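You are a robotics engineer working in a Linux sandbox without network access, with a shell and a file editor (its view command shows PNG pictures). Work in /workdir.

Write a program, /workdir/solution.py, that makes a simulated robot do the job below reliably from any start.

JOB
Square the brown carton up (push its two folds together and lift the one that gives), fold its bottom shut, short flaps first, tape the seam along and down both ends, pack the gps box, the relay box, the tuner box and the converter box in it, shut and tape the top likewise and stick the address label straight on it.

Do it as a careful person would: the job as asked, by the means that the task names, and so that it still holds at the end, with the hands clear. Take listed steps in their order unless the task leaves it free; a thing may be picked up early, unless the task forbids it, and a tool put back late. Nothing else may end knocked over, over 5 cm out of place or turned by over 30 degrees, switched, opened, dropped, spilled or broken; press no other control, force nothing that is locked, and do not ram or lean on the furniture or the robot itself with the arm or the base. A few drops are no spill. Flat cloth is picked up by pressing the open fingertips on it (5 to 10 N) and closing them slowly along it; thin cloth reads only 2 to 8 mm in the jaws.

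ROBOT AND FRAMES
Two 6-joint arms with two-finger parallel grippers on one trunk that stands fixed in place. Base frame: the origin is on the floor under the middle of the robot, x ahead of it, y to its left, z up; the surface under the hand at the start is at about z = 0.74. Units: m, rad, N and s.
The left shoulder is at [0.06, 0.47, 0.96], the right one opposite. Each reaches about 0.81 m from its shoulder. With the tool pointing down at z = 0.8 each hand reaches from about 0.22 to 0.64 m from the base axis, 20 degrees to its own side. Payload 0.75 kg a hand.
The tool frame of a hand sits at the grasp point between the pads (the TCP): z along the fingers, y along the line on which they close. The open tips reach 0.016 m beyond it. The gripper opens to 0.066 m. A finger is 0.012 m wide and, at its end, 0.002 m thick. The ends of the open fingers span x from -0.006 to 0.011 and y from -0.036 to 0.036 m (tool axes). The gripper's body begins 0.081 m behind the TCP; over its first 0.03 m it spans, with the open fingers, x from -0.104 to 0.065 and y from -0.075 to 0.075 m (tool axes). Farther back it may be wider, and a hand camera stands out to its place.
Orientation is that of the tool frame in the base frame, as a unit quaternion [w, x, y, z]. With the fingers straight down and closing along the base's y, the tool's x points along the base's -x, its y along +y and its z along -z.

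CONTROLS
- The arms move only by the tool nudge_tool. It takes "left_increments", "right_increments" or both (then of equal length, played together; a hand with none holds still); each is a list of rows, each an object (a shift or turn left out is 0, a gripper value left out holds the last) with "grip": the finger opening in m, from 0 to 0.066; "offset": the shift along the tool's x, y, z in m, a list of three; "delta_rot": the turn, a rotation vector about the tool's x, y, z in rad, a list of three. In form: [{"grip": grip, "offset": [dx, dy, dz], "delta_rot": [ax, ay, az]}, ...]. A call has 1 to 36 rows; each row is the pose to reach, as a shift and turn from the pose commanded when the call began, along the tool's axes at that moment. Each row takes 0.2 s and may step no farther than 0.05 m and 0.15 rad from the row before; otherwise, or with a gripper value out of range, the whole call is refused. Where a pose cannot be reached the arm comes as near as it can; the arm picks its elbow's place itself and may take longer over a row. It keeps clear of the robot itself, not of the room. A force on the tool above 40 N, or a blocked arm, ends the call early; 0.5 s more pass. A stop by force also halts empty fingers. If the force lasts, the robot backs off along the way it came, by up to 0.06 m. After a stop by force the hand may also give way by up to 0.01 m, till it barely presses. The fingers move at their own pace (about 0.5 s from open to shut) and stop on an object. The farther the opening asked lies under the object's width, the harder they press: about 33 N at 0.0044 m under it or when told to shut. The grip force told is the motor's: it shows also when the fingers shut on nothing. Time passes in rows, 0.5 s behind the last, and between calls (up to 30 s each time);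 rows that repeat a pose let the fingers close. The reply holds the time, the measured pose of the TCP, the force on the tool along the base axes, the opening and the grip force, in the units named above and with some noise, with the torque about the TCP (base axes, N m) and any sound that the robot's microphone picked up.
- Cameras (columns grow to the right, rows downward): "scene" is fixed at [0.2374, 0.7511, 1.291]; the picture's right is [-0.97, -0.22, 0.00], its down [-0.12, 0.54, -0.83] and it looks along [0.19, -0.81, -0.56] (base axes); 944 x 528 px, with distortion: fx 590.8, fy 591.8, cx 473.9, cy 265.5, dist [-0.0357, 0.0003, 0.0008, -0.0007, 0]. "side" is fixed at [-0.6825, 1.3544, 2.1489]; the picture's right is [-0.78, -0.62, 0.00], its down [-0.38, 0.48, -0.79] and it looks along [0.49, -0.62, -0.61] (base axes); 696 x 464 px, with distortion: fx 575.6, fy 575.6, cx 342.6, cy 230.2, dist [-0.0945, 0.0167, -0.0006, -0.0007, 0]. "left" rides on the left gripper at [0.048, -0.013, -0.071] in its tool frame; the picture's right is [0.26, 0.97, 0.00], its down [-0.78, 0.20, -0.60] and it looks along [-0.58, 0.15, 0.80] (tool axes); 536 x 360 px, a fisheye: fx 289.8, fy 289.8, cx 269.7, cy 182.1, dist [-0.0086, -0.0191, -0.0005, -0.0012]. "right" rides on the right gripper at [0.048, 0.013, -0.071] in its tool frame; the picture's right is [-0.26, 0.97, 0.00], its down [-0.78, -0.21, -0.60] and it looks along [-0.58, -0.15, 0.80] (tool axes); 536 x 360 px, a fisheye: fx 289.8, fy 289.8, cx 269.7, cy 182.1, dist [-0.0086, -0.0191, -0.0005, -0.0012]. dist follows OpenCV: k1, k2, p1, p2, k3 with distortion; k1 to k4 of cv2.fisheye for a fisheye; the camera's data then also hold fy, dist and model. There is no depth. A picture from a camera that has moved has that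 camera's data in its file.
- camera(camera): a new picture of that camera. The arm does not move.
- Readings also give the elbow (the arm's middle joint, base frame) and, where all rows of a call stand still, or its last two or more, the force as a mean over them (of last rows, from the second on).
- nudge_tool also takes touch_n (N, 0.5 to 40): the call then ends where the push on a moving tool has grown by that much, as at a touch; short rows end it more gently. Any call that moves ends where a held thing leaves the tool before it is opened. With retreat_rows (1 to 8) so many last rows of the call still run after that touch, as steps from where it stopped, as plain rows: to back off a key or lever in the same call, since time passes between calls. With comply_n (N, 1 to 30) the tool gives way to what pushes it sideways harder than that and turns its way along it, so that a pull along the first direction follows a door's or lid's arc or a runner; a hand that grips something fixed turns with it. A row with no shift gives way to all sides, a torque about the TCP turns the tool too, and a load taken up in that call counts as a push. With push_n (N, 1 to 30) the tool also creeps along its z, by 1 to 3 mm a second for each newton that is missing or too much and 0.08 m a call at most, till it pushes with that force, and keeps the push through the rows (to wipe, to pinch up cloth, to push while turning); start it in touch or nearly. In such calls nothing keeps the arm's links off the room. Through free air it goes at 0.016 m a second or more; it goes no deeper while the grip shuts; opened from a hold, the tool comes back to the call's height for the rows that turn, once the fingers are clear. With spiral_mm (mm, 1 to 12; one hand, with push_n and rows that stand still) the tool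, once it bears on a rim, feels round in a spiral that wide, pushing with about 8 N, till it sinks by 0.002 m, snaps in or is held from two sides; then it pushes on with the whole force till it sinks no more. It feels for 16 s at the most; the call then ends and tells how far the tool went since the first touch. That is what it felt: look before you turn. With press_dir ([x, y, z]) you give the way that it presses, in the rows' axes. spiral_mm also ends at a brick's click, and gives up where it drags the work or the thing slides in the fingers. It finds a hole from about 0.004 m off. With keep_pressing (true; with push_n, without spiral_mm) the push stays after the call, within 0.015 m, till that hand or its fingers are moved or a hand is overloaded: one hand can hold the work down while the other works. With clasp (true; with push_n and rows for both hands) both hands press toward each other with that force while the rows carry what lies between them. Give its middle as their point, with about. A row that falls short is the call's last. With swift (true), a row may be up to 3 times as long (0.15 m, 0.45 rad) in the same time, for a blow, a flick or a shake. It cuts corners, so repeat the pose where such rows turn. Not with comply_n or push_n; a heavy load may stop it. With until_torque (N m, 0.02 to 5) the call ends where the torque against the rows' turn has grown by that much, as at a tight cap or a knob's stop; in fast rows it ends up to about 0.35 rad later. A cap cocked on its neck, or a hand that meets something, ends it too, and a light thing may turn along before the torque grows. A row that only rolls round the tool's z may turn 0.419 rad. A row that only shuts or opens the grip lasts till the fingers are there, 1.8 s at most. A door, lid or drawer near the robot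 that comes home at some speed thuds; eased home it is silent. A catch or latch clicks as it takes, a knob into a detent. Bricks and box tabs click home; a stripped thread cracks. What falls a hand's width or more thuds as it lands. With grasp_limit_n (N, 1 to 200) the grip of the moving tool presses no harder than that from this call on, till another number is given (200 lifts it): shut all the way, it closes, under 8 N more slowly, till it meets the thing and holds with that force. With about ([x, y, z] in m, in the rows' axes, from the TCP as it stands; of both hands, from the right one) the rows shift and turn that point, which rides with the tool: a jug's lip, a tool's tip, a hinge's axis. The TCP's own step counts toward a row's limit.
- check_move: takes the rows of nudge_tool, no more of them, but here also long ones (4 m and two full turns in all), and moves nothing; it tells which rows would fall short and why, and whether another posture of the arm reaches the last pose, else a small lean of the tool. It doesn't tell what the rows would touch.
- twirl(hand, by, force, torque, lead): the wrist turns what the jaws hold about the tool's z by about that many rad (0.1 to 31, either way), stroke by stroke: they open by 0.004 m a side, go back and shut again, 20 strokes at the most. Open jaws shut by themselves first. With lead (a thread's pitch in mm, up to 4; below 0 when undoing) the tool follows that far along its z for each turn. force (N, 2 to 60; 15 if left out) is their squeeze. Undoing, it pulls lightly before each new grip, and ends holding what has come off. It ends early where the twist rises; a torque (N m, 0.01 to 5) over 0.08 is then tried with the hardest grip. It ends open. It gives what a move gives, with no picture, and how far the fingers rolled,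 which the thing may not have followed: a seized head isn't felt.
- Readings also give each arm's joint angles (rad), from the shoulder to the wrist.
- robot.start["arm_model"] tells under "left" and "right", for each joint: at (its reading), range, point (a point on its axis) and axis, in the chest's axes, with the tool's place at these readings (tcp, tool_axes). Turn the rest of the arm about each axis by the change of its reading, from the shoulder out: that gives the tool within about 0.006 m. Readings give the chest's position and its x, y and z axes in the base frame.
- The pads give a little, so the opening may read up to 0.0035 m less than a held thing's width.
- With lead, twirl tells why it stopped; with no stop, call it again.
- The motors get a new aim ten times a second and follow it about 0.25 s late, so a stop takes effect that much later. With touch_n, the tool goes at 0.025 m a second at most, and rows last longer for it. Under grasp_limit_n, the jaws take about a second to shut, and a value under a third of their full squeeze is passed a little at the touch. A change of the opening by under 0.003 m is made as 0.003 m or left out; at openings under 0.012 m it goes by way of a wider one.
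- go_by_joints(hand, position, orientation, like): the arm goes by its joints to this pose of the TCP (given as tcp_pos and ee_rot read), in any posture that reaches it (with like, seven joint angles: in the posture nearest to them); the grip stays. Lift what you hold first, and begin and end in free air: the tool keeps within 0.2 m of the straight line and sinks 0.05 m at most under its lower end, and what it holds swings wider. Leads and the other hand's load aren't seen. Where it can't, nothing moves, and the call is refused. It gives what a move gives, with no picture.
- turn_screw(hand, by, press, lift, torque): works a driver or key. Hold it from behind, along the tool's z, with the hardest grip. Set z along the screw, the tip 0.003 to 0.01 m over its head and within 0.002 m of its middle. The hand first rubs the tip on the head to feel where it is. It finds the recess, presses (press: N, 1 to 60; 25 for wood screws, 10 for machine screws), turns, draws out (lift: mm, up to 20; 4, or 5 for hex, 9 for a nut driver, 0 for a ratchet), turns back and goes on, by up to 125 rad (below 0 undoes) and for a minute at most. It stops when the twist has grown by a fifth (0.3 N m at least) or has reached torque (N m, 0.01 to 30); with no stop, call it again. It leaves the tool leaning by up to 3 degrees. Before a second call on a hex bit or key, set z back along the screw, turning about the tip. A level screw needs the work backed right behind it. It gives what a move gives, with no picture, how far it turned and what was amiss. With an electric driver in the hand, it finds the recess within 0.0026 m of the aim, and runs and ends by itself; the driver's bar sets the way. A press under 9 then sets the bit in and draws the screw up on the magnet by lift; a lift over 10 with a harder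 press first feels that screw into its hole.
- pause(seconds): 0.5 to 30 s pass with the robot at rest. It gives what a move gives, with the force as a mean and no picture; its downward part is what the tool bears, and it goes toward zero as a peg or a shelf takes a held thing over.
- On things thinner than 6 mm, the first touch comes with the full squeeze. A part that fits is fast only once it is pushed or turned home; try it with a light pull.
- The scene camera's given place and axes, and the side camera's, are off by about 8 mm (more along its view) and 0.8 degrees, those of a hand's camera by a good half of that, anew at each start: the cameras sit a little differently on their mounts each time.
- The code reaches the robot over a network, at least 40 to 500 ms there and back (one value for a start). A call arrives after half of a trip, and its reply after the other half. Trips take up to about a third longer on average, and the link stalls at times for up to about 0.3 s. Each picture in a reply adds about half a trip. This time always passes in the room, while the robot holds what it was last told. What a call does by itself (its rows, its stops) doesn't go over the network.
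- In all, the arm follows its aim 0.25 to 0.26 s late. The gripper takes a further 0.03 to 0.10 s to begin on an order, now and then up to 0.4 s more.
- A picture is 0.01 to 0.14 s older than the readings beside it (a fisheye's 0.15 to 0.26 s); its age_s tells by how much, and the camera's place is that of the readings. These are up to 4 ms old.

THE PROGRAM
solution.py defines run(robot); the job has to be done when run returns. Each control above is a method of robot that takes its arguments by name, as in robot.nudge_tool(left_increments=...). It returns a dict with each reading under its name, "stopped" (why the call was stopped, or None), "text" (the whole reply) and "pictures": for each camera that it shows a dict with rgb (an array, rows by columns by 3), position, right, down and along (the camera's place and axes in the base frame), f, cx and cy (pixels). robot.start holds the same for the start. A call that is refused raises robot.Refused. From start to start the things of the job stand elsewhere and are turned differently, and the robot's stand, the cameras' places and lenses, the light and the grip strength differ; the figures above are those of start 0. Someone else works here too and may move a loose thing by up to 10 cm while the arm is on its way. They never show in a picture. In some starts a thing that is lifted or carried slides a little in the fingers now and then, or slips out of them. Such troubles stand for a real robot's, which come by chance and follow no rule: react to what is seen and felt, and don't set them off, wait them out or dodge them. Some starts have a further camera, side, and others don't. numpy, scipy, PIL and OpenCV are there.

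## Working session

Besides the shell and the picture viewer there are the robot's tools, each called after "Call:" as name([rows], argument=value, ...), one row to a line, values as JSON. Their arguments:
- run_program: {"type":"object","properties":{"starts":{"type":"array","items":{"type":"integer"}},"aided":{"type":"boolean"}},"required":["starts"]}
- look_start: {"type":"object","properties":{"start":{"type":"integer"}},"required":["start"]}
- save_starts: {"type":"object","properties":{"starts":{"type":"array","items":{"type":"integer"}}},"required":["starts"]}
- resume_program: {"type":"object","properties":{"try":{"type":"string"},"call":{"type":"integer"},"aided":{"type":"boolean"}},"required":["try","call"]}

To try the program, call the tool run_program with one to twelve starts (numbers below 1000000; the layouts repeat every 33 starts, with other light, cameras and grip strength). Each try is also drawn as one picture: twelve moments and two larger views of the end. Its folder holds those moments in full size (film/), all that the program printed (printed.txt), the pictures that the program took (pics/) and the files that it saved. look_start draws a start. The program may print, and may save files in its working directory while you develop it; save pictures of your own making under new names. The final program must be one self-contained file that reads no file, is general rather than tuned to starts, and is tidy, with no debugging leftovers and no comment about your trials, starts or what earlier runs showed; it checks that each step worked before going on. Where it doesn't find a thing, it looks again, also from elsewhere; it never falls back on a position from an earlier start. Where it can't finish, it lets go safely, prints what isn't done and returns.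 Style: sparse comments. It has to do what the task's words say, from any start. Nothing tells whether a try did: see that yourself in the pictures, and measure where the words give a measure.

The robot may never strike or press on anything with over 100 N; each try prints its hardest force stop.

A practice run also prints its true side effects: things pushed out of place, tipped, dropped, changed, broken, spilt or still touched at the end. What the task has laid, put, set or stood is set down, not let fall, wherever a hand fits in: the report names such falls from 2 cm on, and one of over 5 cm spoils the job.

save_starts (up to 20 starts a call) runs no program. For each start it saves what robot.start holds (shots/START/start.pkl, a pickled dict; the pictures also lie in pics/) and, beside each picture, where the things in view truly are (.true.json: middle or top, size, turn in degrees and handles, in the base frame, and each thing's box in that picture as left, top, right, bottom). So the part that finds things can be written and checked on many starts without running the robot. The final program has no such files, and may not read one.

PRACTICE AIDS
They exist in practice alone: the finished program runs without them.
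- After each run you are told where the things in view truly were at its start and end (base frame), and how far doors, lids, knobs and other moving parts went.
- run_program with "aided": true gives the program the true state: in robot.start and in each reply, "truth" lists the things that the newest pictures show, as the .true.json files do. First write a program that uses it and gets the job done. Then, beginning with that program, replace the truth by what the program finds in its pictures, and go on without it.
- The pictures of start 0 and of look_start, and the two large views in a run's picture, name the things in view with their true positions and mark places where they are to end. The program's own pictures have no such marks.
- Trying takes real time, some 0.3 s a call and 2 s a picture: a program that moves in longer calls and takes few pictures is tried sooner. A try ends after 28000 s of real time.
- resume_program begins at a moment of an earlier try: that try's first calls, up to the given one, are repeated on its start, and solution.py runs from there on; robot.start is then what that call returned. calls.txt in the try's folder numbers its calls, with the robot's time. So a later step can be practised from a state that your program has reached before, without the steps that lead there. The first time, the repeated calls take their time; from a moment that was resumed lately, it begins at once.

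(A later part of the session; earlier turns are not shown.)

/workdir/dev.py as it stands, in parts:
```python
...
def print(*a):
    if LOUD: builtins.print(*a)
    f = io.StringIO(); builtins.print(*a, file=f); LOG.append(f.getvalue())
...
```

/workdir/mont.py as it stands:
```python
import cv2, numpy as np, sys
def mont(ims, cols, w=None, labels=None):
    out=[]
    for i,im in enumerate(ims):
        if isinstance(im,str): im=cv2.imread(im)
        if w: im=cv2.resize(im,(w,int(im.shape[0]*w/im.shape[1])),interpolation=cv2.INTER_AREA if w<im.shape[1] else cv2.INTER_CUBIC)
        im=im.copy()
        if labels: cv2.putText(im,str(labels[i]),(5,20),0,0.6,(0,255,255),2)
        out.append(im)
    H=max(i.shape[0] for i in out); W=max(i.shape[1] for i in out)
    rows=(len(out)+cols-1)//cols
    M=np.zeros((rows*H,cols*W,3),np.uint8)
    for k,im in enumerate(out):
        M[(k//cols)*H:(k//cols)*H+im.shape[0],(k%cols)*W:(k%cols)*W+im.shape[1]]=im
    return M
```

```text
truly, parts that move: brown carton back bottom flap turns from 90 (shut) to 0 (open) degrees: 0 at the start, 0 to 90.8 on the way, 90 at the end; brown carton back wall turns from 90 (shut) to 0 (open) degrees: 178 at the start, 45 to 178 on the way, 89.7 at the end; brown carton front bottom flap turns from 90 (shut) to 0 (open) degrees: 0 at the start, -1.2 to 90.7 on the way, 90 at the end; brown carton left bottom flap turns from 90 (shut) to 0 (open) degrees: 0 at the start, -0.4 to 149.3 on the way, 89.7 at the end; brown carton left wall turns from 90 (shut) to 0 (open) degrees: 2 at the start, 2 to 135 on the way, 90.3 at the end; brown carton back top flap turns from 90 (shut) to 0 (open) degrees: 0 at the start, -0.1 to 90.8 on the way, 90.4 at the end; brown carton front top flap turns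 from 90 (shut) to 0 (open) degrees: 0 at the start, -1.4 to 90.9 on the way, 90.7 at the end; brown carton left top flap turns from 90 (shut) to 0 (open) degrees: 0 at the start, -0.3 to 148.3 on the way, 95.1 at the end

start 133: the program ran to its end; ended at 981 s after 504 calls; force stops 0; side effects: none; picture: runs/152_start133/film.png
truly, at the start (base frame, m): brown carton middle [0.462, 0.041, 0.742], turned -86.0 degrees; gps box middle [0.508, 0.296, 0.76], turned 106.0 degrees; brown carton inside top [0.418, 0.038, 0.818], turned -86.0 degrees; relay box middle [0.475, 0.381, 0.757], turned 106.0 degrees; tuner box middle [0.39, 0.26, 0.756], turned 106.0 degrees; converter box middle [0.358, 0.347, 0.762], turned 106.0 degrees; address label middle [0.334, -0.519, 0.815], turned -104.0 degrees; black order tray middle [0.43, 0.321, 0.747], turned 106.0 degrees; brown carton back bottom flap middle [0.385, -0.115, 0.751], turned to 0.0 degrees (shut 90.0, open 0.0); brown carton front bottom flap middle [0.373, 0.034, 0.742], turned to 0.0 degrees (shut 90.0, open 0.0); brown carton left bottom flap middle [0.375, 0.07, 0.748], turned to 0.0 degrees (shut 90.0, open 0.0); brown carton back wall middle [0.474, -0.108, 0.751], turned to 178.0 degrees (shut 90.0, open 0.0); brown carton left wall middle [0.459, 0.076, 0.748], turned to 2.0 degrees (shut 90.0, open 0.0); red tape gun middle [0.431, -0.304, 0.769], turned -2.0 degrees; brown carton back top flap middle [0.562, -0.101, 0.751], turned to 0.0 degrees (shut 90.0, open 0.0); brown carton left top flap middle [0.544, 0.083, 0.748], turned to 0.0 degrees (shut 90.0, open 0.0)
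truly, at the end (base frame, m): brown carton middle [0.449, 0.005, 0.792], turned -45.0 degrees; gps box middle [0.419, -0.03, 0.759], turned -132.0 degrees; brown carton inside top [0.394, -0.048, 0.748], turned -45.0 degrees; relay box middle [0.379, 0.008, 0.76], turned 135.0 degrees; tuner box middle [0.447, -0.068, 0.759], turned 138.0 degrees; converter box middle [0.424, -0.022, 0.793], turned 134.0 degrees; address label middle [0.417, -0.027, 0.845], turned 46.0 degrees; brown carton left top flap middle [0.343, 0.004, 0.834], turned to 97.0 degrees (shut 90.0, open 0.0); brown carton back top flap middle [0.368, -0.077, 0.843], turned to 90.4 degrees (shut 90.0, open 0.0); brown carton left wall middle [0.316, 0.03, 0.792], turned to 89.1 degrees (shut 90.0, open 0.0); brown carton front top flap middle [0.422, -0.021, 0.843], turned to 90.7 degrees (shut 90.0, open 0.0); brown carton back wall middle [0.341, -0.104, 0.792], turned to 90.9 degrees (shut 90.0, open 0.0); brown carton right top flap middle [0.446, -0.102, 0.836], turned to 94.8 degrees (shut 90.0, open 0.0); brown carton left bottom flap middle [0.344, 0.004, 0.745], turned to 89.7 degrees (shut 90.0, open 0.0); brown carton right wall middle [0.473, -0.129, 0.792], turned to 89.1 degrees (shut 90.0, open 0.0); brown carton back bottom flap middle [0.368, -0.077, 0.742], turned to 90.0 degrees (shut 90.0, open 0.0)
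truly, parts that move: brown carton back bottom flap turns from 90 (shut) to 0 (open) degrees: 0 at the start, -1.6 to 90.6 on the way, 90 at the end; brown carton front bottom flap turns from 90 (shut) to 0 (open) degrees: 0 at the start, -0.2 to 90.6 on the way, 90 at the end; brown carton left bottom flap turns from 90 (shut) to 0 (open) degrees: 0 at the start, 0 to 148.4 on the way, 89.7 at the end; brown carton back wall turns from 90 (shut) to 0 (open) degrees: 178 at the start, 45 to 178 on the way, 90.9 at the end; brown carton left wall turns from 90 (shut) to 0 (open) degrees: 2 at the start, 2 to 135 on the way, 89.1 at the end; brown carton back top flap turns from 90 (shut) to 0 (open) degrees: 0 at the start, -1.4 to 90.8 on the way, 90.4 at the end; brown carton left top flap turns from 90 (shut) to 0 (open) degrees: 0 at the start, 0 to 149 on the way, 97 at the end; brown carton front top flap turns from 90 (shut) to 0 (open) degrees: 0 at the start, -1.9 to 91 on the way, 90.7 at the end

start 134: the program ran to its end; ended at 949 s after 492 calls; force stops 0; side effects: none; picture: runs/152_start134/film.png
truly, at the start (base frame, m): brown carton middle [0.441, -0.091, 0.742], turned -72.0 degrees; gps box middle [0.408, 0.262, 0.76], turned -94.0 degrees; brown carton inside top [0.399, -0.105, 0.818], turned -72.0 degrees; relay box middle [0.41, 0.172, 0.757], turned -94.0 degrees; tuner box middle [0.531, 0.257, 0.756], turned -94.0 degrees; converter box middle [0.532, 0.164, 0.762], turned -94.0 degrees; address label middle [0.356, -0.589, 0.815], turned -78.0 degrees; brown carton back bottom flap middle [0.402, -0.261, 0.751], turned to 0.0 degrees (shut 90.0, open 0.0); brown carton front bottom flap middle [0.357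, -0.118, 0.742], turned to 0.0 degrees (shut 90.0, open 0.0); black order tray middle [0.473, 0.213, 0.747], turned -94.0 degrees; brown carton back wall middle [0.487, -0.234, 0.751], turned to 178.0 degrees (shut 90.0, open 0.0); brown carton left bottom flap middle [0.35, -0.084, 0.748], turned to 0.0 degrees (shut 90.0, open 0.0); brown carton left wall middle [0.431, -0.058, 0.748], turned to 2.0 degrees (shut 90.0, open 0.0); brown carton left top flap middle [0.512, -0.032, 0.748], turned to 0.0 degrees (shut 90.0, open 0.0); brown carton back top flap middle [0.572, -0.207, 0.751], turned to 0.0 degrees (shut 90.0, open 0.0); brown carton front top flap middle [0.526, -0.064, 0.742], turned to 0.0 degrees (shut 90.0, open 0.0)
truly, at the end (base frame, m): brown carton middle [0.45, 0.001, 0.792], turned -46.0 degrees; gps box middle [0.423, -0.031, 0.759], turned 44.0 degrees; brown carton inside top [0.395, -0.052, 0.748], turned -46.0 degrees; relay box middle [0.377, 0.002, 0.76], turned -48.0 degrees; tuner box middle [0.446, -0.074, 0.759], turned -45.0 degrees; converter box middle [0.424, -0.029, 0.793], turned -46.0 degrees; address label middle [0.419, -0.032, 0.845], turned 44.0 degrees; brown carton left top flap middle [0.345, 0.0, 0.837], turned to 92.6 degrees (shut 90.0, open 0.0); brown carton back top flap middle [0.37, -0.082, 0.843], turned to 90.1 degrees (shut 90.0, open 0.0); brown carton left wall middle [0.318, 0.027, 0.792], turned to 88.5 degrees (shut 90.0, open 0.0); brown carton front top flap middle [0.423, -0.025, 0.843], turned to 90.4 degrees (shut 90.0, open 0.0); brown carton back wall middle [0.342, -0.108, 0.792], turned to 91.5 degrees (shut 90.0, open 0.0); brown carton right top flap middle [0.447, -0.107, 0.838], turned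 to 91.3 degrees (shut 90.0, open 0.0); brown carton left bottom flap middle [0.345, 0.0, 0.745], turned to 89.7 degrees (shut 90.0, open 0.0); brown carton right wall middle [0.474, -0.134, 0.792], turned to 88.5 degrees (shut 90.0, open 0.0); brown carton back bottom flap middle [0.37, -0.082, 0.742], turned to 90.0 degrees (shut 90.0, open 0.0)
truly, parts that move: brown carton back bottom flap turns from 90 (shut) to 0 (open) degrees: 0 at the start, 0 to 90.4 on the way, 90 at the end; brown carton front bottom flap turns from 90 (shut) to 0 (open) degrees: 0 at the start, -1.4 to 90.4 on the way, 90 at the end; brown carton back wall turns from 90 (shut) to 0 (open) degrees: 178 at the start, 45 to 178 on the way, 91.5 at the end; brown carton left bottom flap turns from 90 (shut) to 0 (open) degrees: 0 at the start, 0 to 149.4 on the way, 89.7 at the end; brown carton left wall turns from 90 (shut) to 0 (open) degrees: 2 at the start, 2 to 135 on the way, 88.5 at the end; brown carton left top flap turns from 90 (shut) to 0 (open) degrees: 0 at the start, -0.2 to 149.1 on the way, 92.6 at the end; brown carton back top flap turns from 90 (shut) to 0 (open) degrees: 0 at the start, 0 to 90.4 on the way, 90.1 at the end; brown carton front top flap turns from 90 (shut) to 0 (open) degrees: 0 at the start, -1.9 to 90.5 on the way, 90.4 at the end

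start 135: the program ran to its end; ended at 1008 s after 503 calls; force stops 0; side effects: none; picture: runs/152_start135/film.png
truly, at the start (base frame, m): brown carton middle [0.408, -0.013, 0.742], turned -90.0 degrees; gps box middle [0.491, 0.372, 0.76], turned 149.0 degrees; brown carton inside top [0.363, -0.013, 0.818], turned -90.0 degrees; relay box middle [0.41, 0.412, 0.757], turned 149.0 degrees; tuner box middle [0.429, 0.265, 0.756], turned 149.0 degrees; converter box middle [0.346, 0.307, 0.762], turned 149.0 degrees; address label middle [0.342, -0.528, 0.815], turned -90.0 degrees; black order tray middle [0.417, 0.337, 0.747], turned 149.0 degrees; brown carton front bottom flap middle [0.319, -0.013, 0.742], turned to 0.0 degrees (shut 90.0, open 0.0); brown carton left bottom flap middle [0.323, 0.022, 0.748], turned to 0.0 degrees (shut 90.0, open 0.0); brown carton back bottom flap middle [0.319, -0.163, 0.751], turned to 0.0 degrees (shut 90.0, open 0.0); brown carton left wall middle [0.408, 0.022, 0.748], turned to 2.0 degrees (shut 90.0, open 0.0); brown carton back wall middle [0.408, -0.163, 0.751], turned to 178.0 degrees (shut 90.0, open 0.0); brown carton front top flap middle [0.497, -0.013, 0.742], turned to 0.0 degrees (shut 90.0, open 0.0); brown carton left top flap middle [0.493, 0.022, 0.748], turned to 0.0 degrees (shut 90.0, open 0.0); brown carton back top flap middle [0.497, -0.163, 0.751], turned to 0.0 degrees (shut 90.0, open 0.0)
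truly, at the end (base frame, m): brown carton middle [0.447, -0.01, 0.792], turned -46.0 degrees; gps box middle [0.414, -0.037, 0.759], turned -136.0 degrees; brown carton inside top [0.392, -0.063, 0.748], turned -46.0 degrees; relay box middle [0.367, -0.009, 0.76], turned 134.0 degrees; tuner box middle [0.43, -0.088, 0.759], turned 133.0 degrees; converter box middle [0.417, -0.041, 0.793], turned 134.0 degrees; address label middle [0.412, -0.047, 0.845], turned 43.0 degrees; brown carton left top flap middle [0.342, -0.01, 0.837], turned to 93.6 degrees (shut 90.0, open 0.0); brown carton back top flap middle [0.366, -0.092, 0.843], turned to 90.2 degrees (shut 90.0, open 0.0); brown carton left wall middle [0.315, 0.017, 0.792], turned to 88.9 degrees (shut 90.0, open 0.0); brown carton back wall middle [0.338, -0.118, 0.792], turned to 91.1 degrees (shut 90.0, open 0.0); brown carton front top flap middle [0.42, -0.036, 0.843], turned to 90.5 degrees (shut 90.0, open 0.0); brown carton right top flap middle [0.443, -0.118, 0.838], turned to 92.3 degrees (shut 90.0, open 0.0); brown carton left bottom flap middle [0.342, -0.01, 0.745], turned to 89.7 degrees (shut 90.0, open 0.0); brown carton right wall middle [0.47, -0.145, 0.792], turned to 88.9 degrees (shut 90.0, open 0.0); brown carton back bottom flap middle [0.366, -0.092, 0.742], turned to 90.0 degrees (shut 90.0, open 0.0)
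truly, parts that move: brown carton front bottom flap turns from 90 (shut) to 0 (open) degrees: 0 at the start, -0.7 to 90.6 on the way, 90 at the end; brown carton left bottom flap turns from 90 (shut) to 0 (open) degrees: 0 at the start, 0 to 148.3 on the way, 89.7 at the end; brown carton back bottom flap turns from 90 (shut) to 0 (open) degrees: 0 at the start, -1.3 to 90.7 on the way, 90 at the end; brown carton left wall turns from 90 (shut) to 0 (open) degrees: 2 at the start, 2 to 135 on the way, 88.9 at the end; brown carton back wall turns from 90 (shut) to 0 (open) degrees: 178 at the start, 45 to 178 on the way, 91.1 at the end; brown carton front top flap turns from 90 (shut) to 0 (open) degrees: 0 at the start, -0.9 to 90.6 on the way, 90.5 at the end; brown carton left top flap turns from 90 (shut) to 0 (open) degrees: 0 at the start, 0 to 148.5 on the way, 93.6 at the end; brown carton back top flap turns from 90 (shut) to 0 (open) degrees: 0 at the start, -0.1 to 90.5 on the way, 90.2 at the end
```

```bash
cd /workdir && cmp solution.py solution_151.py && echo same && python3 tapes.py 152 && cat tapes.py
```

```text
same
runs/152_start124 ['245', '566']
runs/152_start125 ['235', '509']
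runs/152_start126 ['237', '499']
runs/152_start127 ['237', '493']
runs/152_start128 ['234', '497']
runs/152_start129 ['233', '313', '590']
runs/152_start130 ['234', '493']
runs/152_start131 ['234', '314', '586']
runs/152_start132 ['239', '502']
runs/152_start133 ['249', '509']
runs/152_start134 ['234', '495']
runs/152_start135 ['247', '508']
import glob,cv2,json,sys,numpy as np
from mont import mont
run=sys.argv[1]; ref=np.array(json.load(open('runs/150_start100/pics/504_right.json'))['along'])
ims=[];lab=[]
for d in sorted(glob.glob('runs/%s_*'%run)):
    fs=sorted(glob.glob(d+'/pics/*.png')); hits=[]
    for a,b in zip(fs,fs[1:]):
        if 'left' in a and 'right' in b and int(b.split('/')[-1][:3])==int(a.split('/')[-1][:3])+1 and int(b.split('/')[-1][:3])>100:
            if np.array(json.load(open(b[:-3]+'json'))['along'])@ref>0.975: hits.append((a,b))
    print(d,[h[0].split('/')[-1][:3] for h in hits])
    z=lambda h: json.load(open(h[1][:-3]+'json'))['position'][2]
    top=hits[-1]; bot=[h for h in hits if z(h)>z(top)+0.03][-1]
    for t,h in (('bottom',bot),('top',top)):
        for f in h: ims.append(cv2.imread(f)[0:250,130:400]); lab.append(d[-3:]+' '+t)
for k in range(0,len(ims),24): cv2.imwrite('/tmp/tape%d.png'%(k//24),mont(ims[k:k+24],8,240,lab[k:k+24]))
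```

View /tmp/tape0.png

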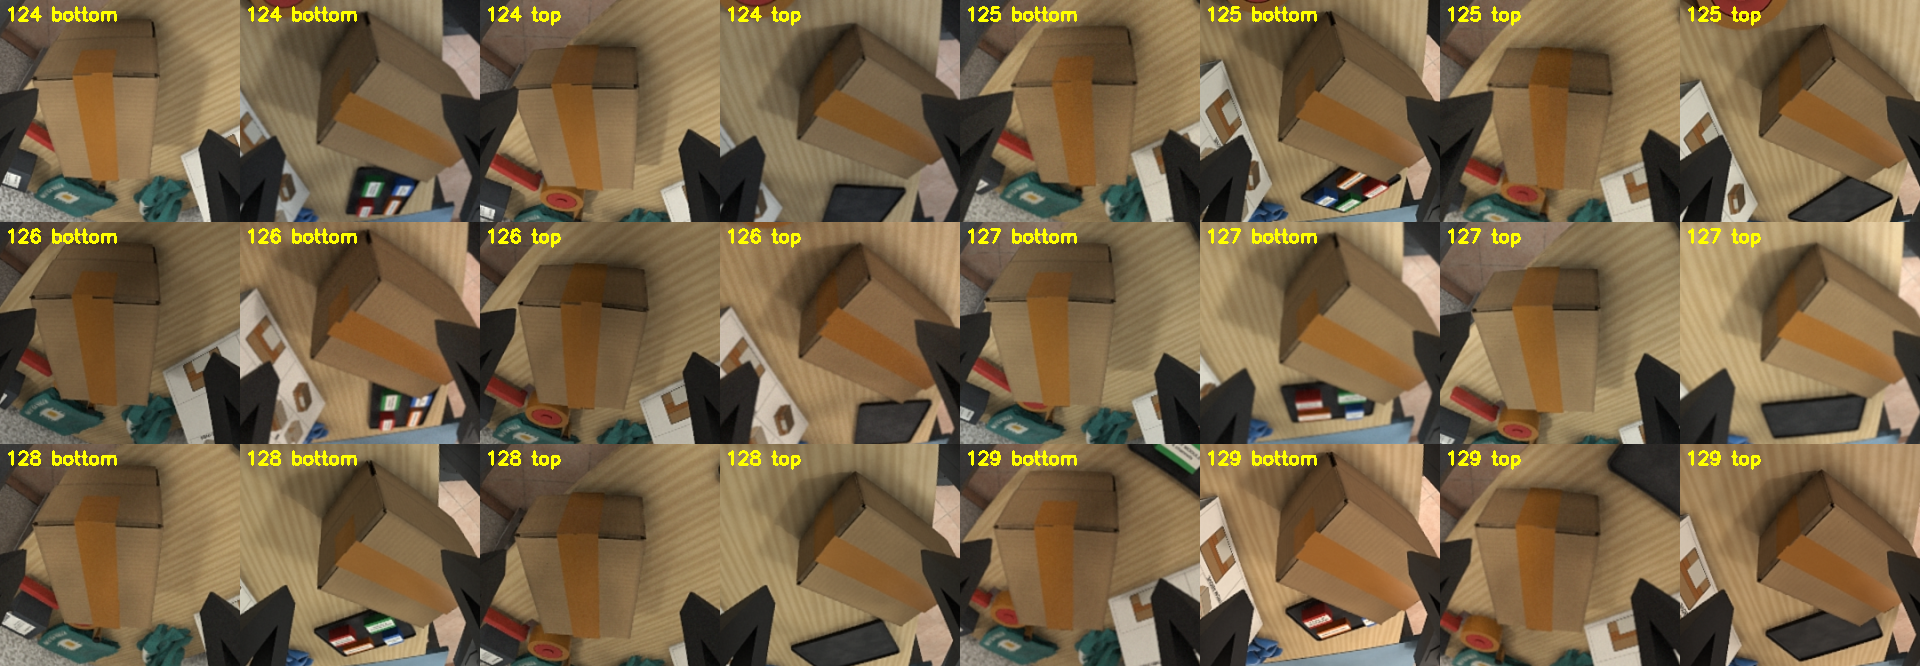

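View /tmp/tape1.png

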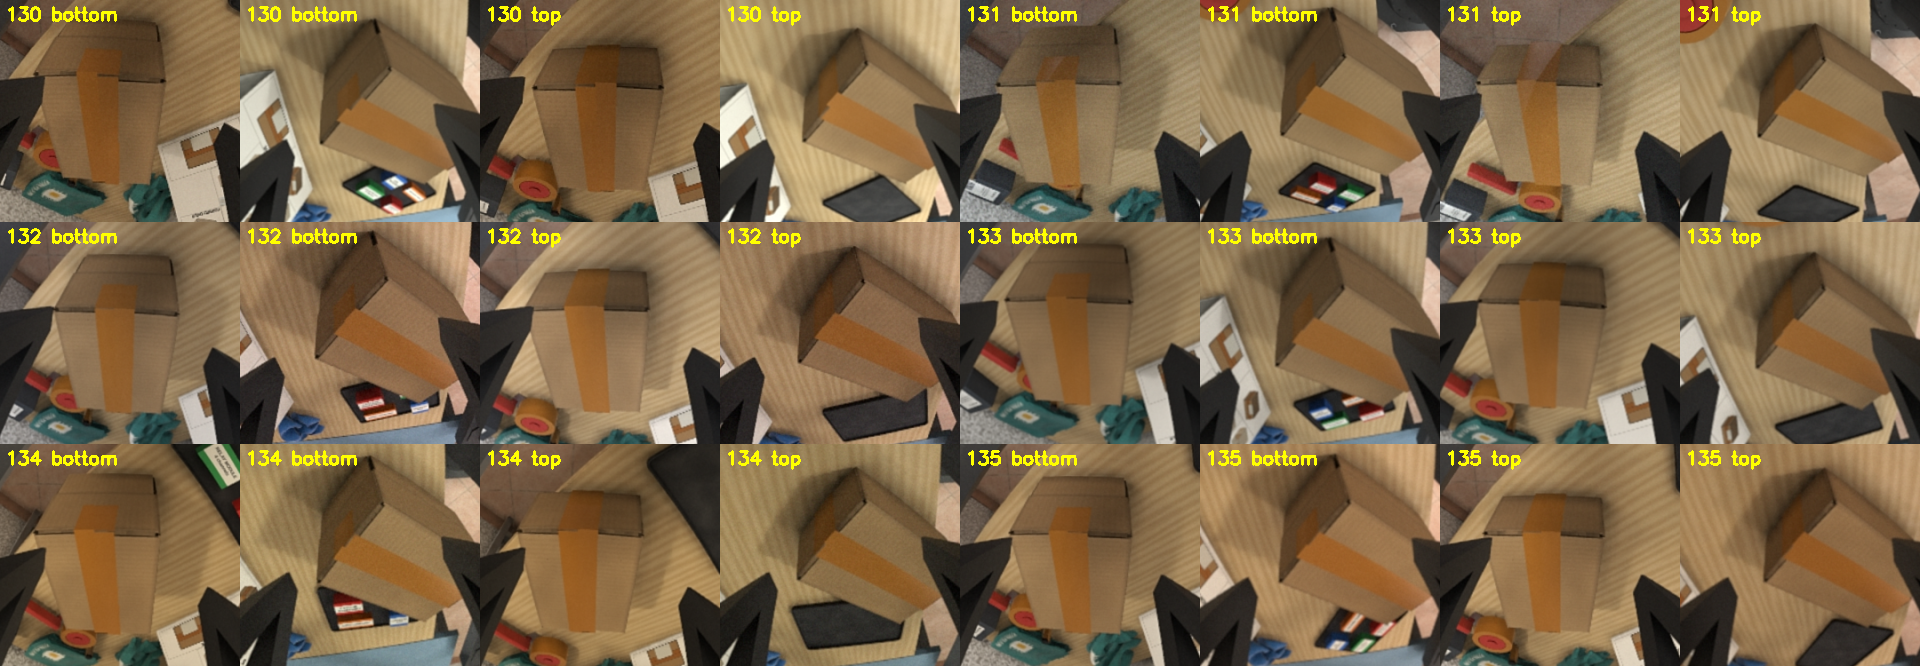

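```bash
cd /workdir && for s in 124 129 131; do echo == $s; ls runs/152_start$s; cat runs/152_start$s/printed.txt | head -40; grep -n -i -E "left the|thud|stopped" runs/152_start$s/calls.txt | head; done
```

```text
== 124
calls.txt
film
film.png
pics
printed.txt
solution.py
Letting go: stopped in row 5 (left hand): the held thing left the tool; the commanded pose is now the measured one
Letting go: stopped in row 5 (left hand): the held thing left the tool; the commanded pose is now the measured one
== 129
calls.txt
film
film.png
pics
printed.txt
solution.py
Letting go: the fingers missed the tuner box
== 131
calls.txt
film
film.png
pics
printed.txt
solution.py
```

```bash
cd /workdir && python3 - <<'E'
import cv2,glob
from mont import mont
ims=[];lab=[]
for s,ns in ((131,(233,234,313,314,585,586)),(129,(232,233,312,313,589,590))):
    for n in ns:
        for f in glob.glob('runs/152_start%d/pics/%03d_*.png'%(s,n)):
            ims.append(cv2.imread(f)[0:280,110:420]); lab.append('%d %s'%(s,f.split('/')[-1][:-4]))
cv2.imwrite('/tmp/c.png',mont(ims,4,460,lab))
E
sed -n 1,5p runs/152_start124/calls.txt; wc -l runs/152_start124/calls.txt; ls runs/152_start124/pics | tr '\n' ' '; ls runs/152_start131/film; ls runs/152_start131/pics | tail -20 | tr '\n' ' '
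```

```text
1 0.8 s go_by_joints
2 1.6 s go_by_joints
3 3.9 s nudge_tool
4 5.0 s pause
5 5.1 s camera
558 runs/152_start124/calls.txt
000_left.json 000_left.png 000_right.json 000_right.png 000_scene.json 000_scene.png 000_side.json 000_side.png 005_left.json 005_left.png 007_right.json 007_right.png 010_left.json 010_left.png 011_right.json 011_right.png 015_left.json 015_left.png 016_right.json 016_right.png 020_left.json 020_left.png 021_right.json 021_right.png 025_left.json 025_left.png 026_right.json 026_right.png 029_left.json 029_left.png 030_right.json 030_right.png 034_left.json 034_left.png 035_right.json 035_right.png 039_left.json 039_left.png 040_right.json 040_right.png 044_left.json 044_left.png 045_right.json 045_right.png 048_left.json 048_left.png 049_right.json 049_right.png 053_left.json 053_left.png 054_right.json 054_right.png 063_left.json 063_left.png 064_right.json 064_right.png 068_left.json 068_left.png 069_right.json 069_right.png 095_left.json 095_left.png 096_right.json 096_right.png 114_left.json 114_left.png 115_right.json 115_right.png 129_left.json 129_left.png 130_right.json 130_right.png 142_left.json 142_left.png 143_right.json 143_right.png 155_left.json 155_left.png 156_right.json 156_right.png 172_right.json 172_right.png 175_right.json 175_right.png 182_right.json 182_right.png 195_left.json 195_left.png 205_left.json 205_left.png 210_left.json 210_left.png 237_right.json 237_right.png 241_left.json 241_left.png 242_right.json 242_right.png 245_left.json 245_left.png 246_right.json 246_right.png 255_left.json 255_left.png 256_right.json 256_right.png 269_left.json 269_left.png 270_right.json 270_right.png 286_left.json 286_left.png 287_right.json 287_right.png 291_left.json 291_left.png 296_left.json 296_left.png 301_right.json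 301_right.png 313_left.json 313_left.png 314_right.json 314_right.png 318_left.json 318_left.png 323_left.json 323_left.png 336_left.json 336_left.png 337_right.json 337_right.png 340_left.json 340_left.png 344_left.json 344_left.png 349_left.json 349_left.png 361_left.json 361_left.png 362_right.json 362_right.png 365_left.json 365_left.png 369_left.json 369_left.png 375_left.json 375_left.png 380_right.json 380_right.png 391_left.json 391_left.png 392_right.json 392_right.png 397_left.json 397_left.png 402_left.json 402_left.png 407_right.json 407_right.png 419_left.json 419_left.png 420_right.json 420_right.png 424_left.json 424_left.png 429_left.json 429_left.png 434_right.json 434_right.png 446_left.json 446_left.png 447_right.json 447_right.png 459_left.json 459_left.png 460_right.json 460_right.png 471_left.json 471_left.png 472_right.json 472_right.png 483_left.json 483_left.png 484_right.json 484_right.png 498_right.json 498_right.png 501_right.json 501_right.png 507_right.json 507_right.png 519_left.json 519_left.png 530_left.json 530_left.png 536_left.json 536_left.png 559_right.json 559_right.png 562_left.json 562_left.png 563_right.json 563_right.png 566_left.json 566_left.png 567_right.json 567_right.png 570_right.json 570_right.png 575_right.json 575_right.png 581_left.json 581_left.png 587_left.json 587_left.png 598_left.json 598_left.png 599_right.json 599_right.png 608_left.json 608_left.png 609_right.json 609_right.png 00_0s.png
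01_38s.png
02_91s.png
03_141s.png
04_207s.png
05_305s.png
06_383s.png
07_535s.png
08_736s.png
09_958s.png
10_1065s.png
11_1229s.png
586_left.json 586_left.png 587_right.json 587_right.png 590_right.json 590_right.png 596_right.json 596_right.png 602_left.json 602_left.png 608_left.json 608_left.png 619_left.json 619_left.png 620_right.json 620_right.png 629_left.json 629_left.png 630_right.json 630_right.png 
```

View /tmp/c.png

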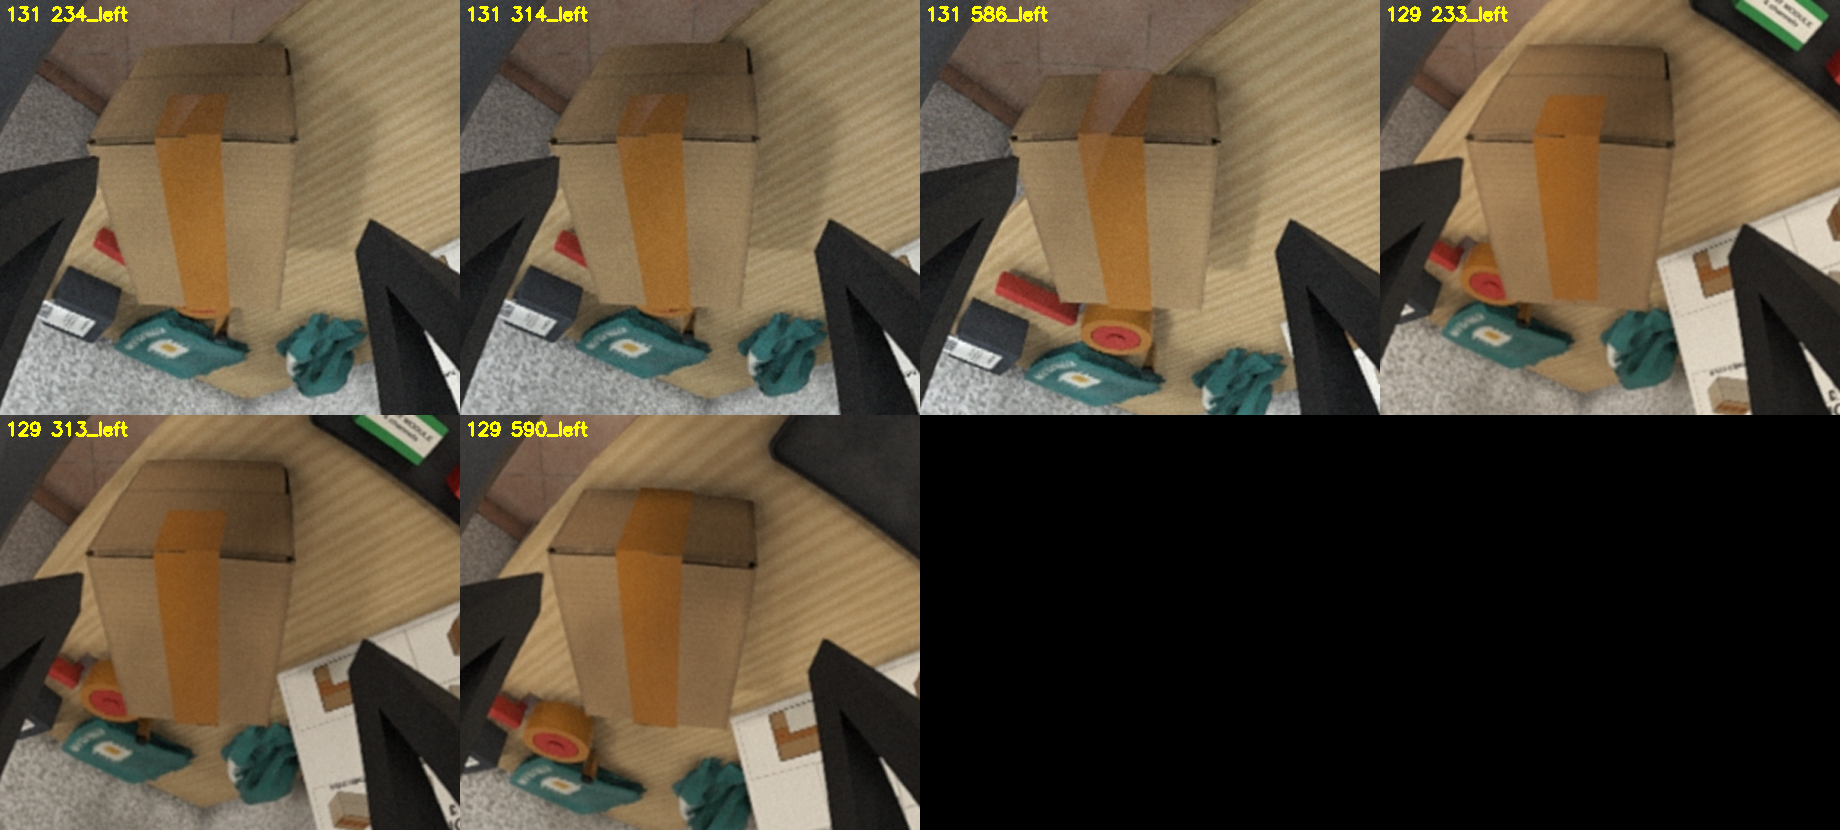

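```bash
cd /workdir && python3 - <<'E'
import cv2,glob
from mont import mont
ims=[];lab=[]
for n in (313,314,318,323,336,337,340,344,349,361,362,365,369,375,380,446):
    for f in glob.glob('runs/152_start124/pics/%03d_*.png'%n):
        ims.append(cv2.imread(f)); lab.append(f.split('/')[-1][:-4])
cv2.imwrite('/tmp/d.png',mont(ims,4,460,lab))
ims=[];lab=[]
for n in (586,587,619,620,629,630):
    for f in glob.glob('runs/152_start131/pics/%03d_*.png'%n):
        ims.append(cv2.imread(f)); lab.append(f.split('/')[-1][:-4])
cv2.imwrite('/tmp/e.png',mont(ims,3,620,lab))
E
```

```text
(no output)
```

View /tmp/d.png

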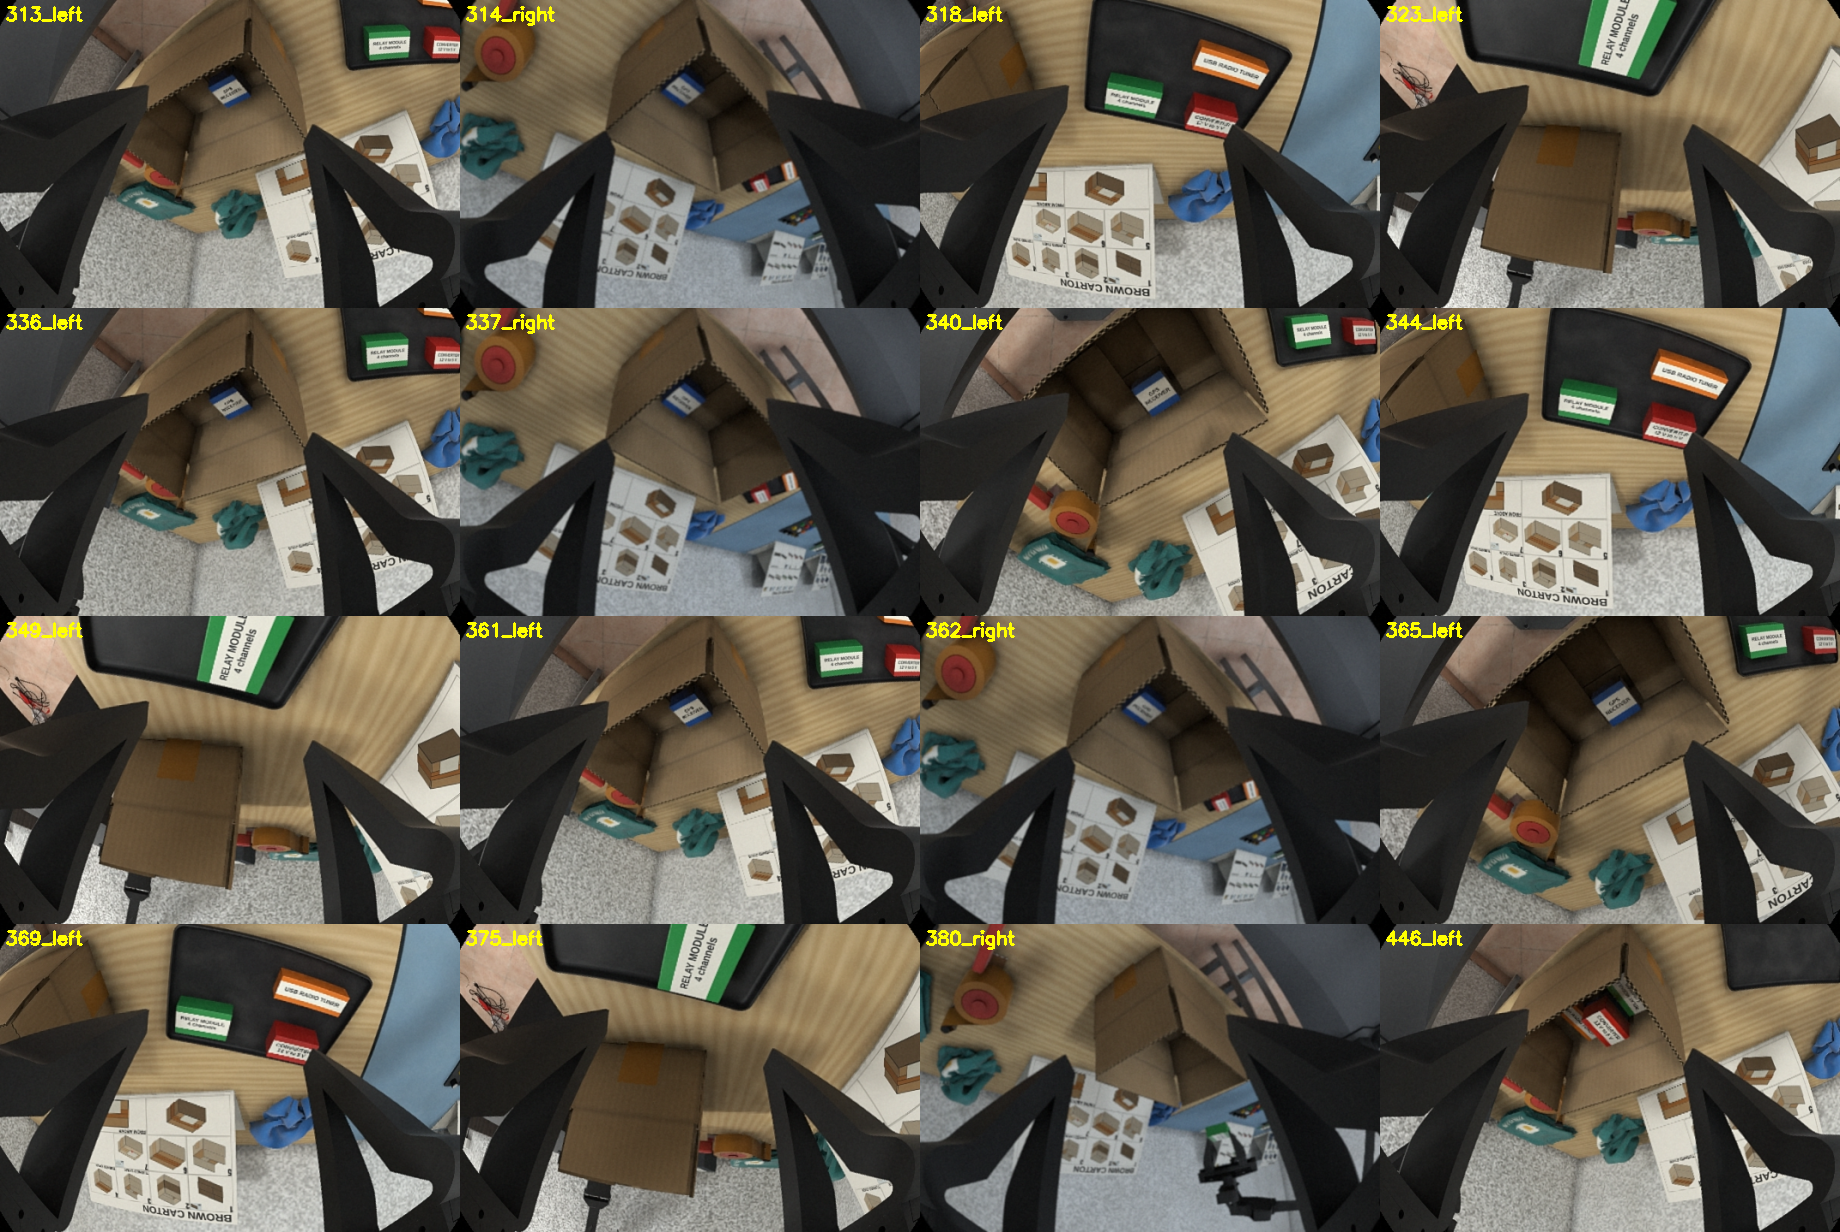

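View /tmp/e.png

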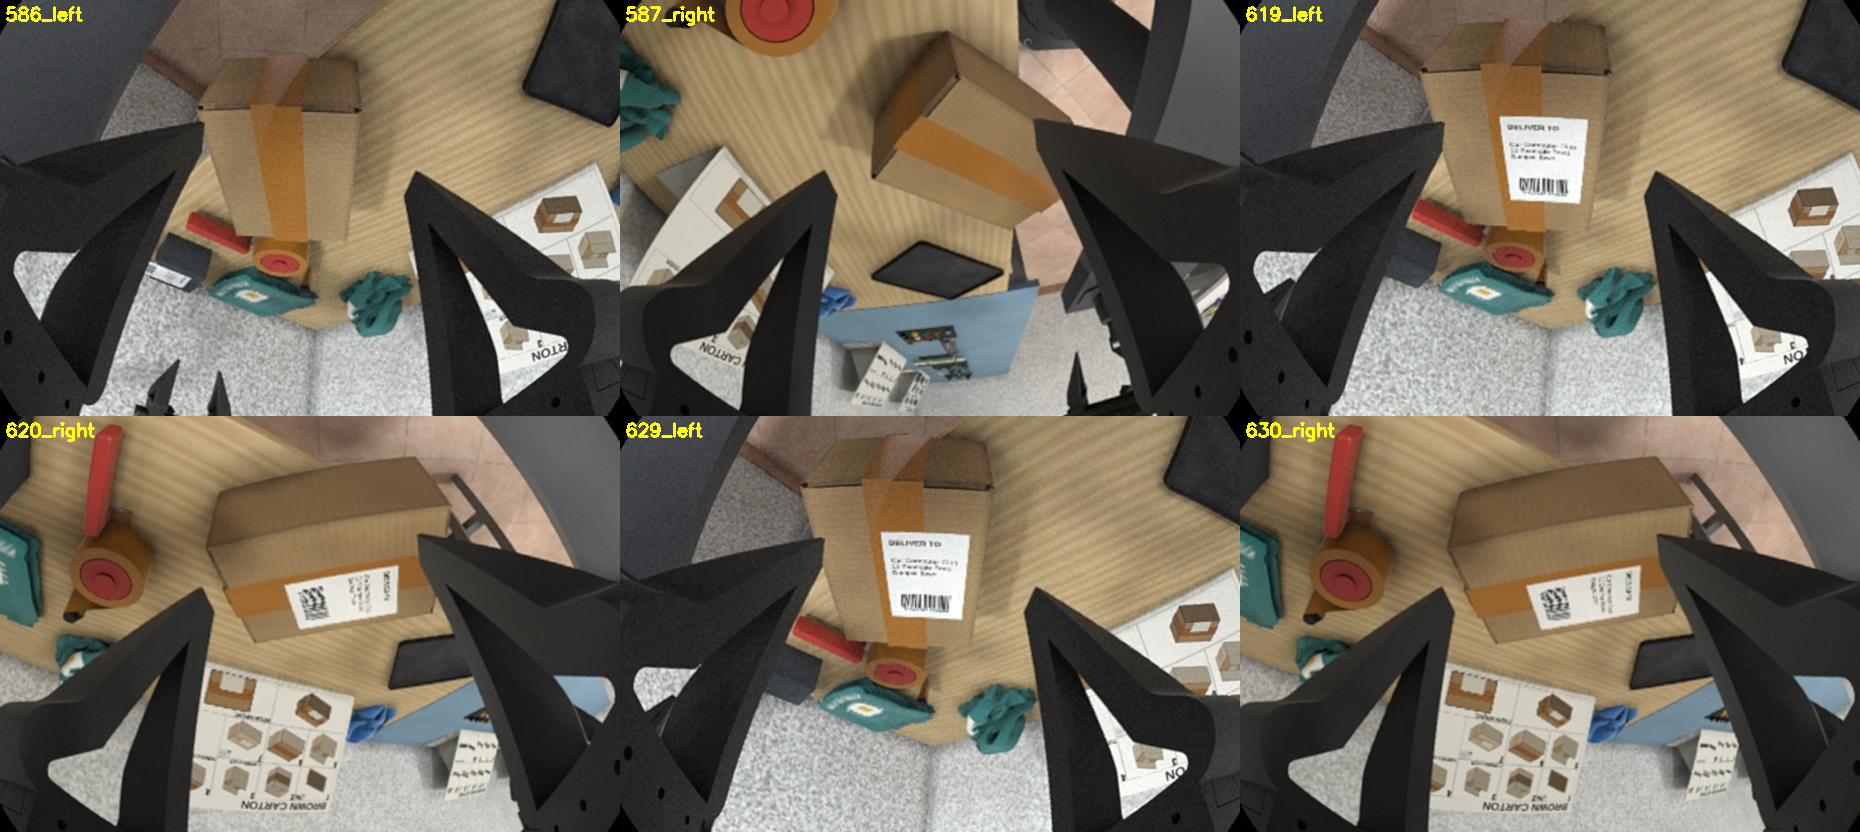

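```bash
cd /workdir && python3 - <<'E'
import cv2,glob
from mont import mont
ims=[];lab=[]
for s,ns in ((131,(235,315)),(129,(234,314))):
    for n in ns:
        for f in glob.glob('runs/152_start%d/pics/%03d_*.png'%(s,n)):
            ims.append(cv2.imread(f)[0:280,110:420]); lab.append('%d %s'%(s,f.split('/')[-1][:-4]))
cv2.imwrite('/tmp/f.png',mont(ims,4,460,lab))
E
python3 -c "import ast;ast.parse(open('solution.py').read());print('ok')"; grep -n -E "open\(|imread|imwrite|truth|pickle|^import|^from" solution.py; grep -n "#" solution.py | head -60
```

```text
ok
2:from collections import namedtuple
3:from contextlib import contextmanager, suppress
4:from functools import partial
5:from itertools import combinations, product
7:import cv2
8:import numpy as np
9:from numpy.linalg import norm
10:from scipy.optimize import least_squares
11:from scipy.spatial.transform import Rotation
25:# ---------------------------------------------------------------- geometry
111:# -------------------------------------------------------------- kinematics
120:# How the soft joints come to rest beside their aim: a fixed part, and a part for each N m of the arm's weight.
373:# ------------------------------------------------------------------ vision
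425:# ------------------------------------------------------------- calibration
427:# Joint angles, the same for both arms, from which the table is seen in many attitudes.
432:# The spread of an arm's joint offsets, of its foot's shift and of its camera's shift and turn.
513:# ----------------------------------------------------------- fitting shapes
515:# Brightness and two colour ratios; card differs from wood mostly in red against green.
517:# Where each colour lies in log(red / green) and log(green / blue), and how widely.
523:# edges: pairs of points; faces: parallelograms that hide what is behind them; spots: points for each colour.
649:# ------------------------------------------------------------------ shapes
740:# The gun's frame: its origin is the roller, its x runs from the handle forward and its z is the roll's axis.
787:# A thing's shape, its height, the share of its edges that must be seen, its usual form and how far that may differ.
865:# ----------------------------------------------------------------- looking
870:    nearest = 0.22 + 0.11 * max(unit(way)[1], 0) * (hand == "right")  # Folded up more, its elbow would meet the wall.
962:# ---------------------------------------------------------------- squaring
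1020:    # The hand leans so that, with one finger on the table, the other meets the fold just under its upper layer.
1065:    # The creases spring back, so the left hand presses the walls on well past upright.
1077:# ----------------------------------------------------------------- turning
1102:    # The flatter the hands begin, the farther they can turn it; near the robot its platform is in their way.
1186:# ----------------------------------------------------------------- folding
1202:    # Until the flaps brace it, the carton buckles sideways under a slow push; so it begins briskly and high up.
1243:    # The left wrist will be nearly straight, so it is bent from the first the way that keeps it off its limits.
1259:# ------------------------------------------------------------------ taping
1306:    # Taken aslant, the handle sits on two corners until a twist seats it between the pads.
1416:    # The higher the hand is over the roller, the less force it takes to wrench the handle round in the grip.
1461:    # The roller holds the flaps while the left hand makes way and steadies the carton from the side.
1510:# ----------------------------------------------------------------- packing
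1512:# How far ahead of its middle a box is held; its place along the carton, its tilt going in, and what it comes to lie on.
1536:    # The hand leans the more until its body is past the edge of the short flap.
1587:# --------------------------------------------------------------- labelling
1663:# ----------------------------------------------------------------- the job
1684:    # The calibration leaves the height least certain, and the things on the table tell it.
```

View /tmp/f.png

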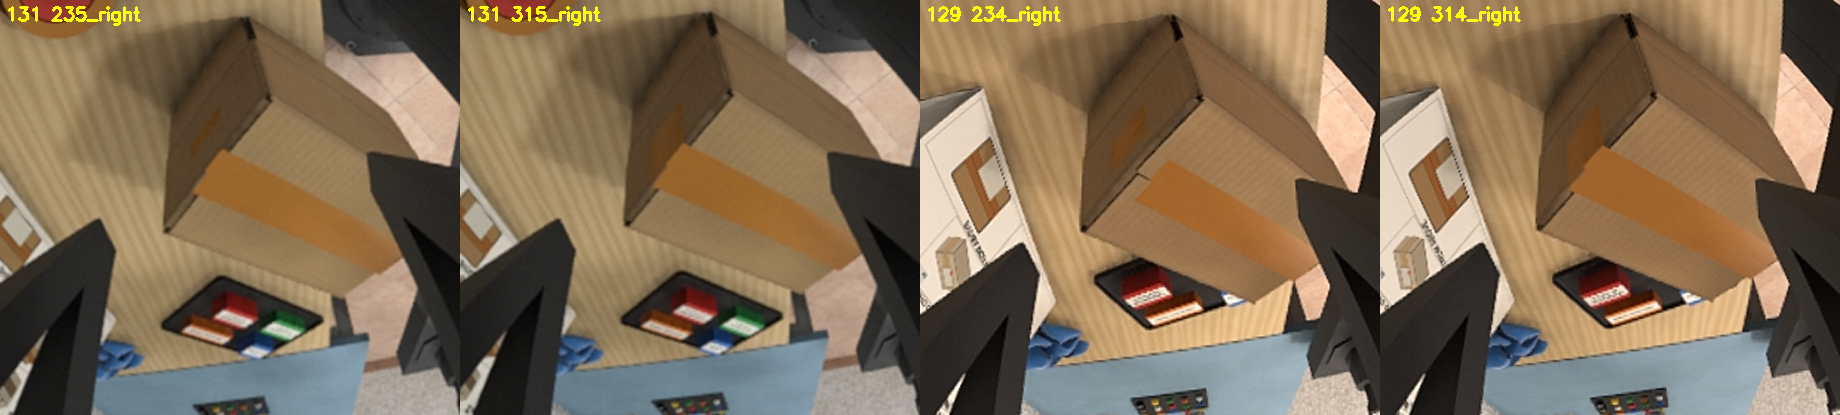

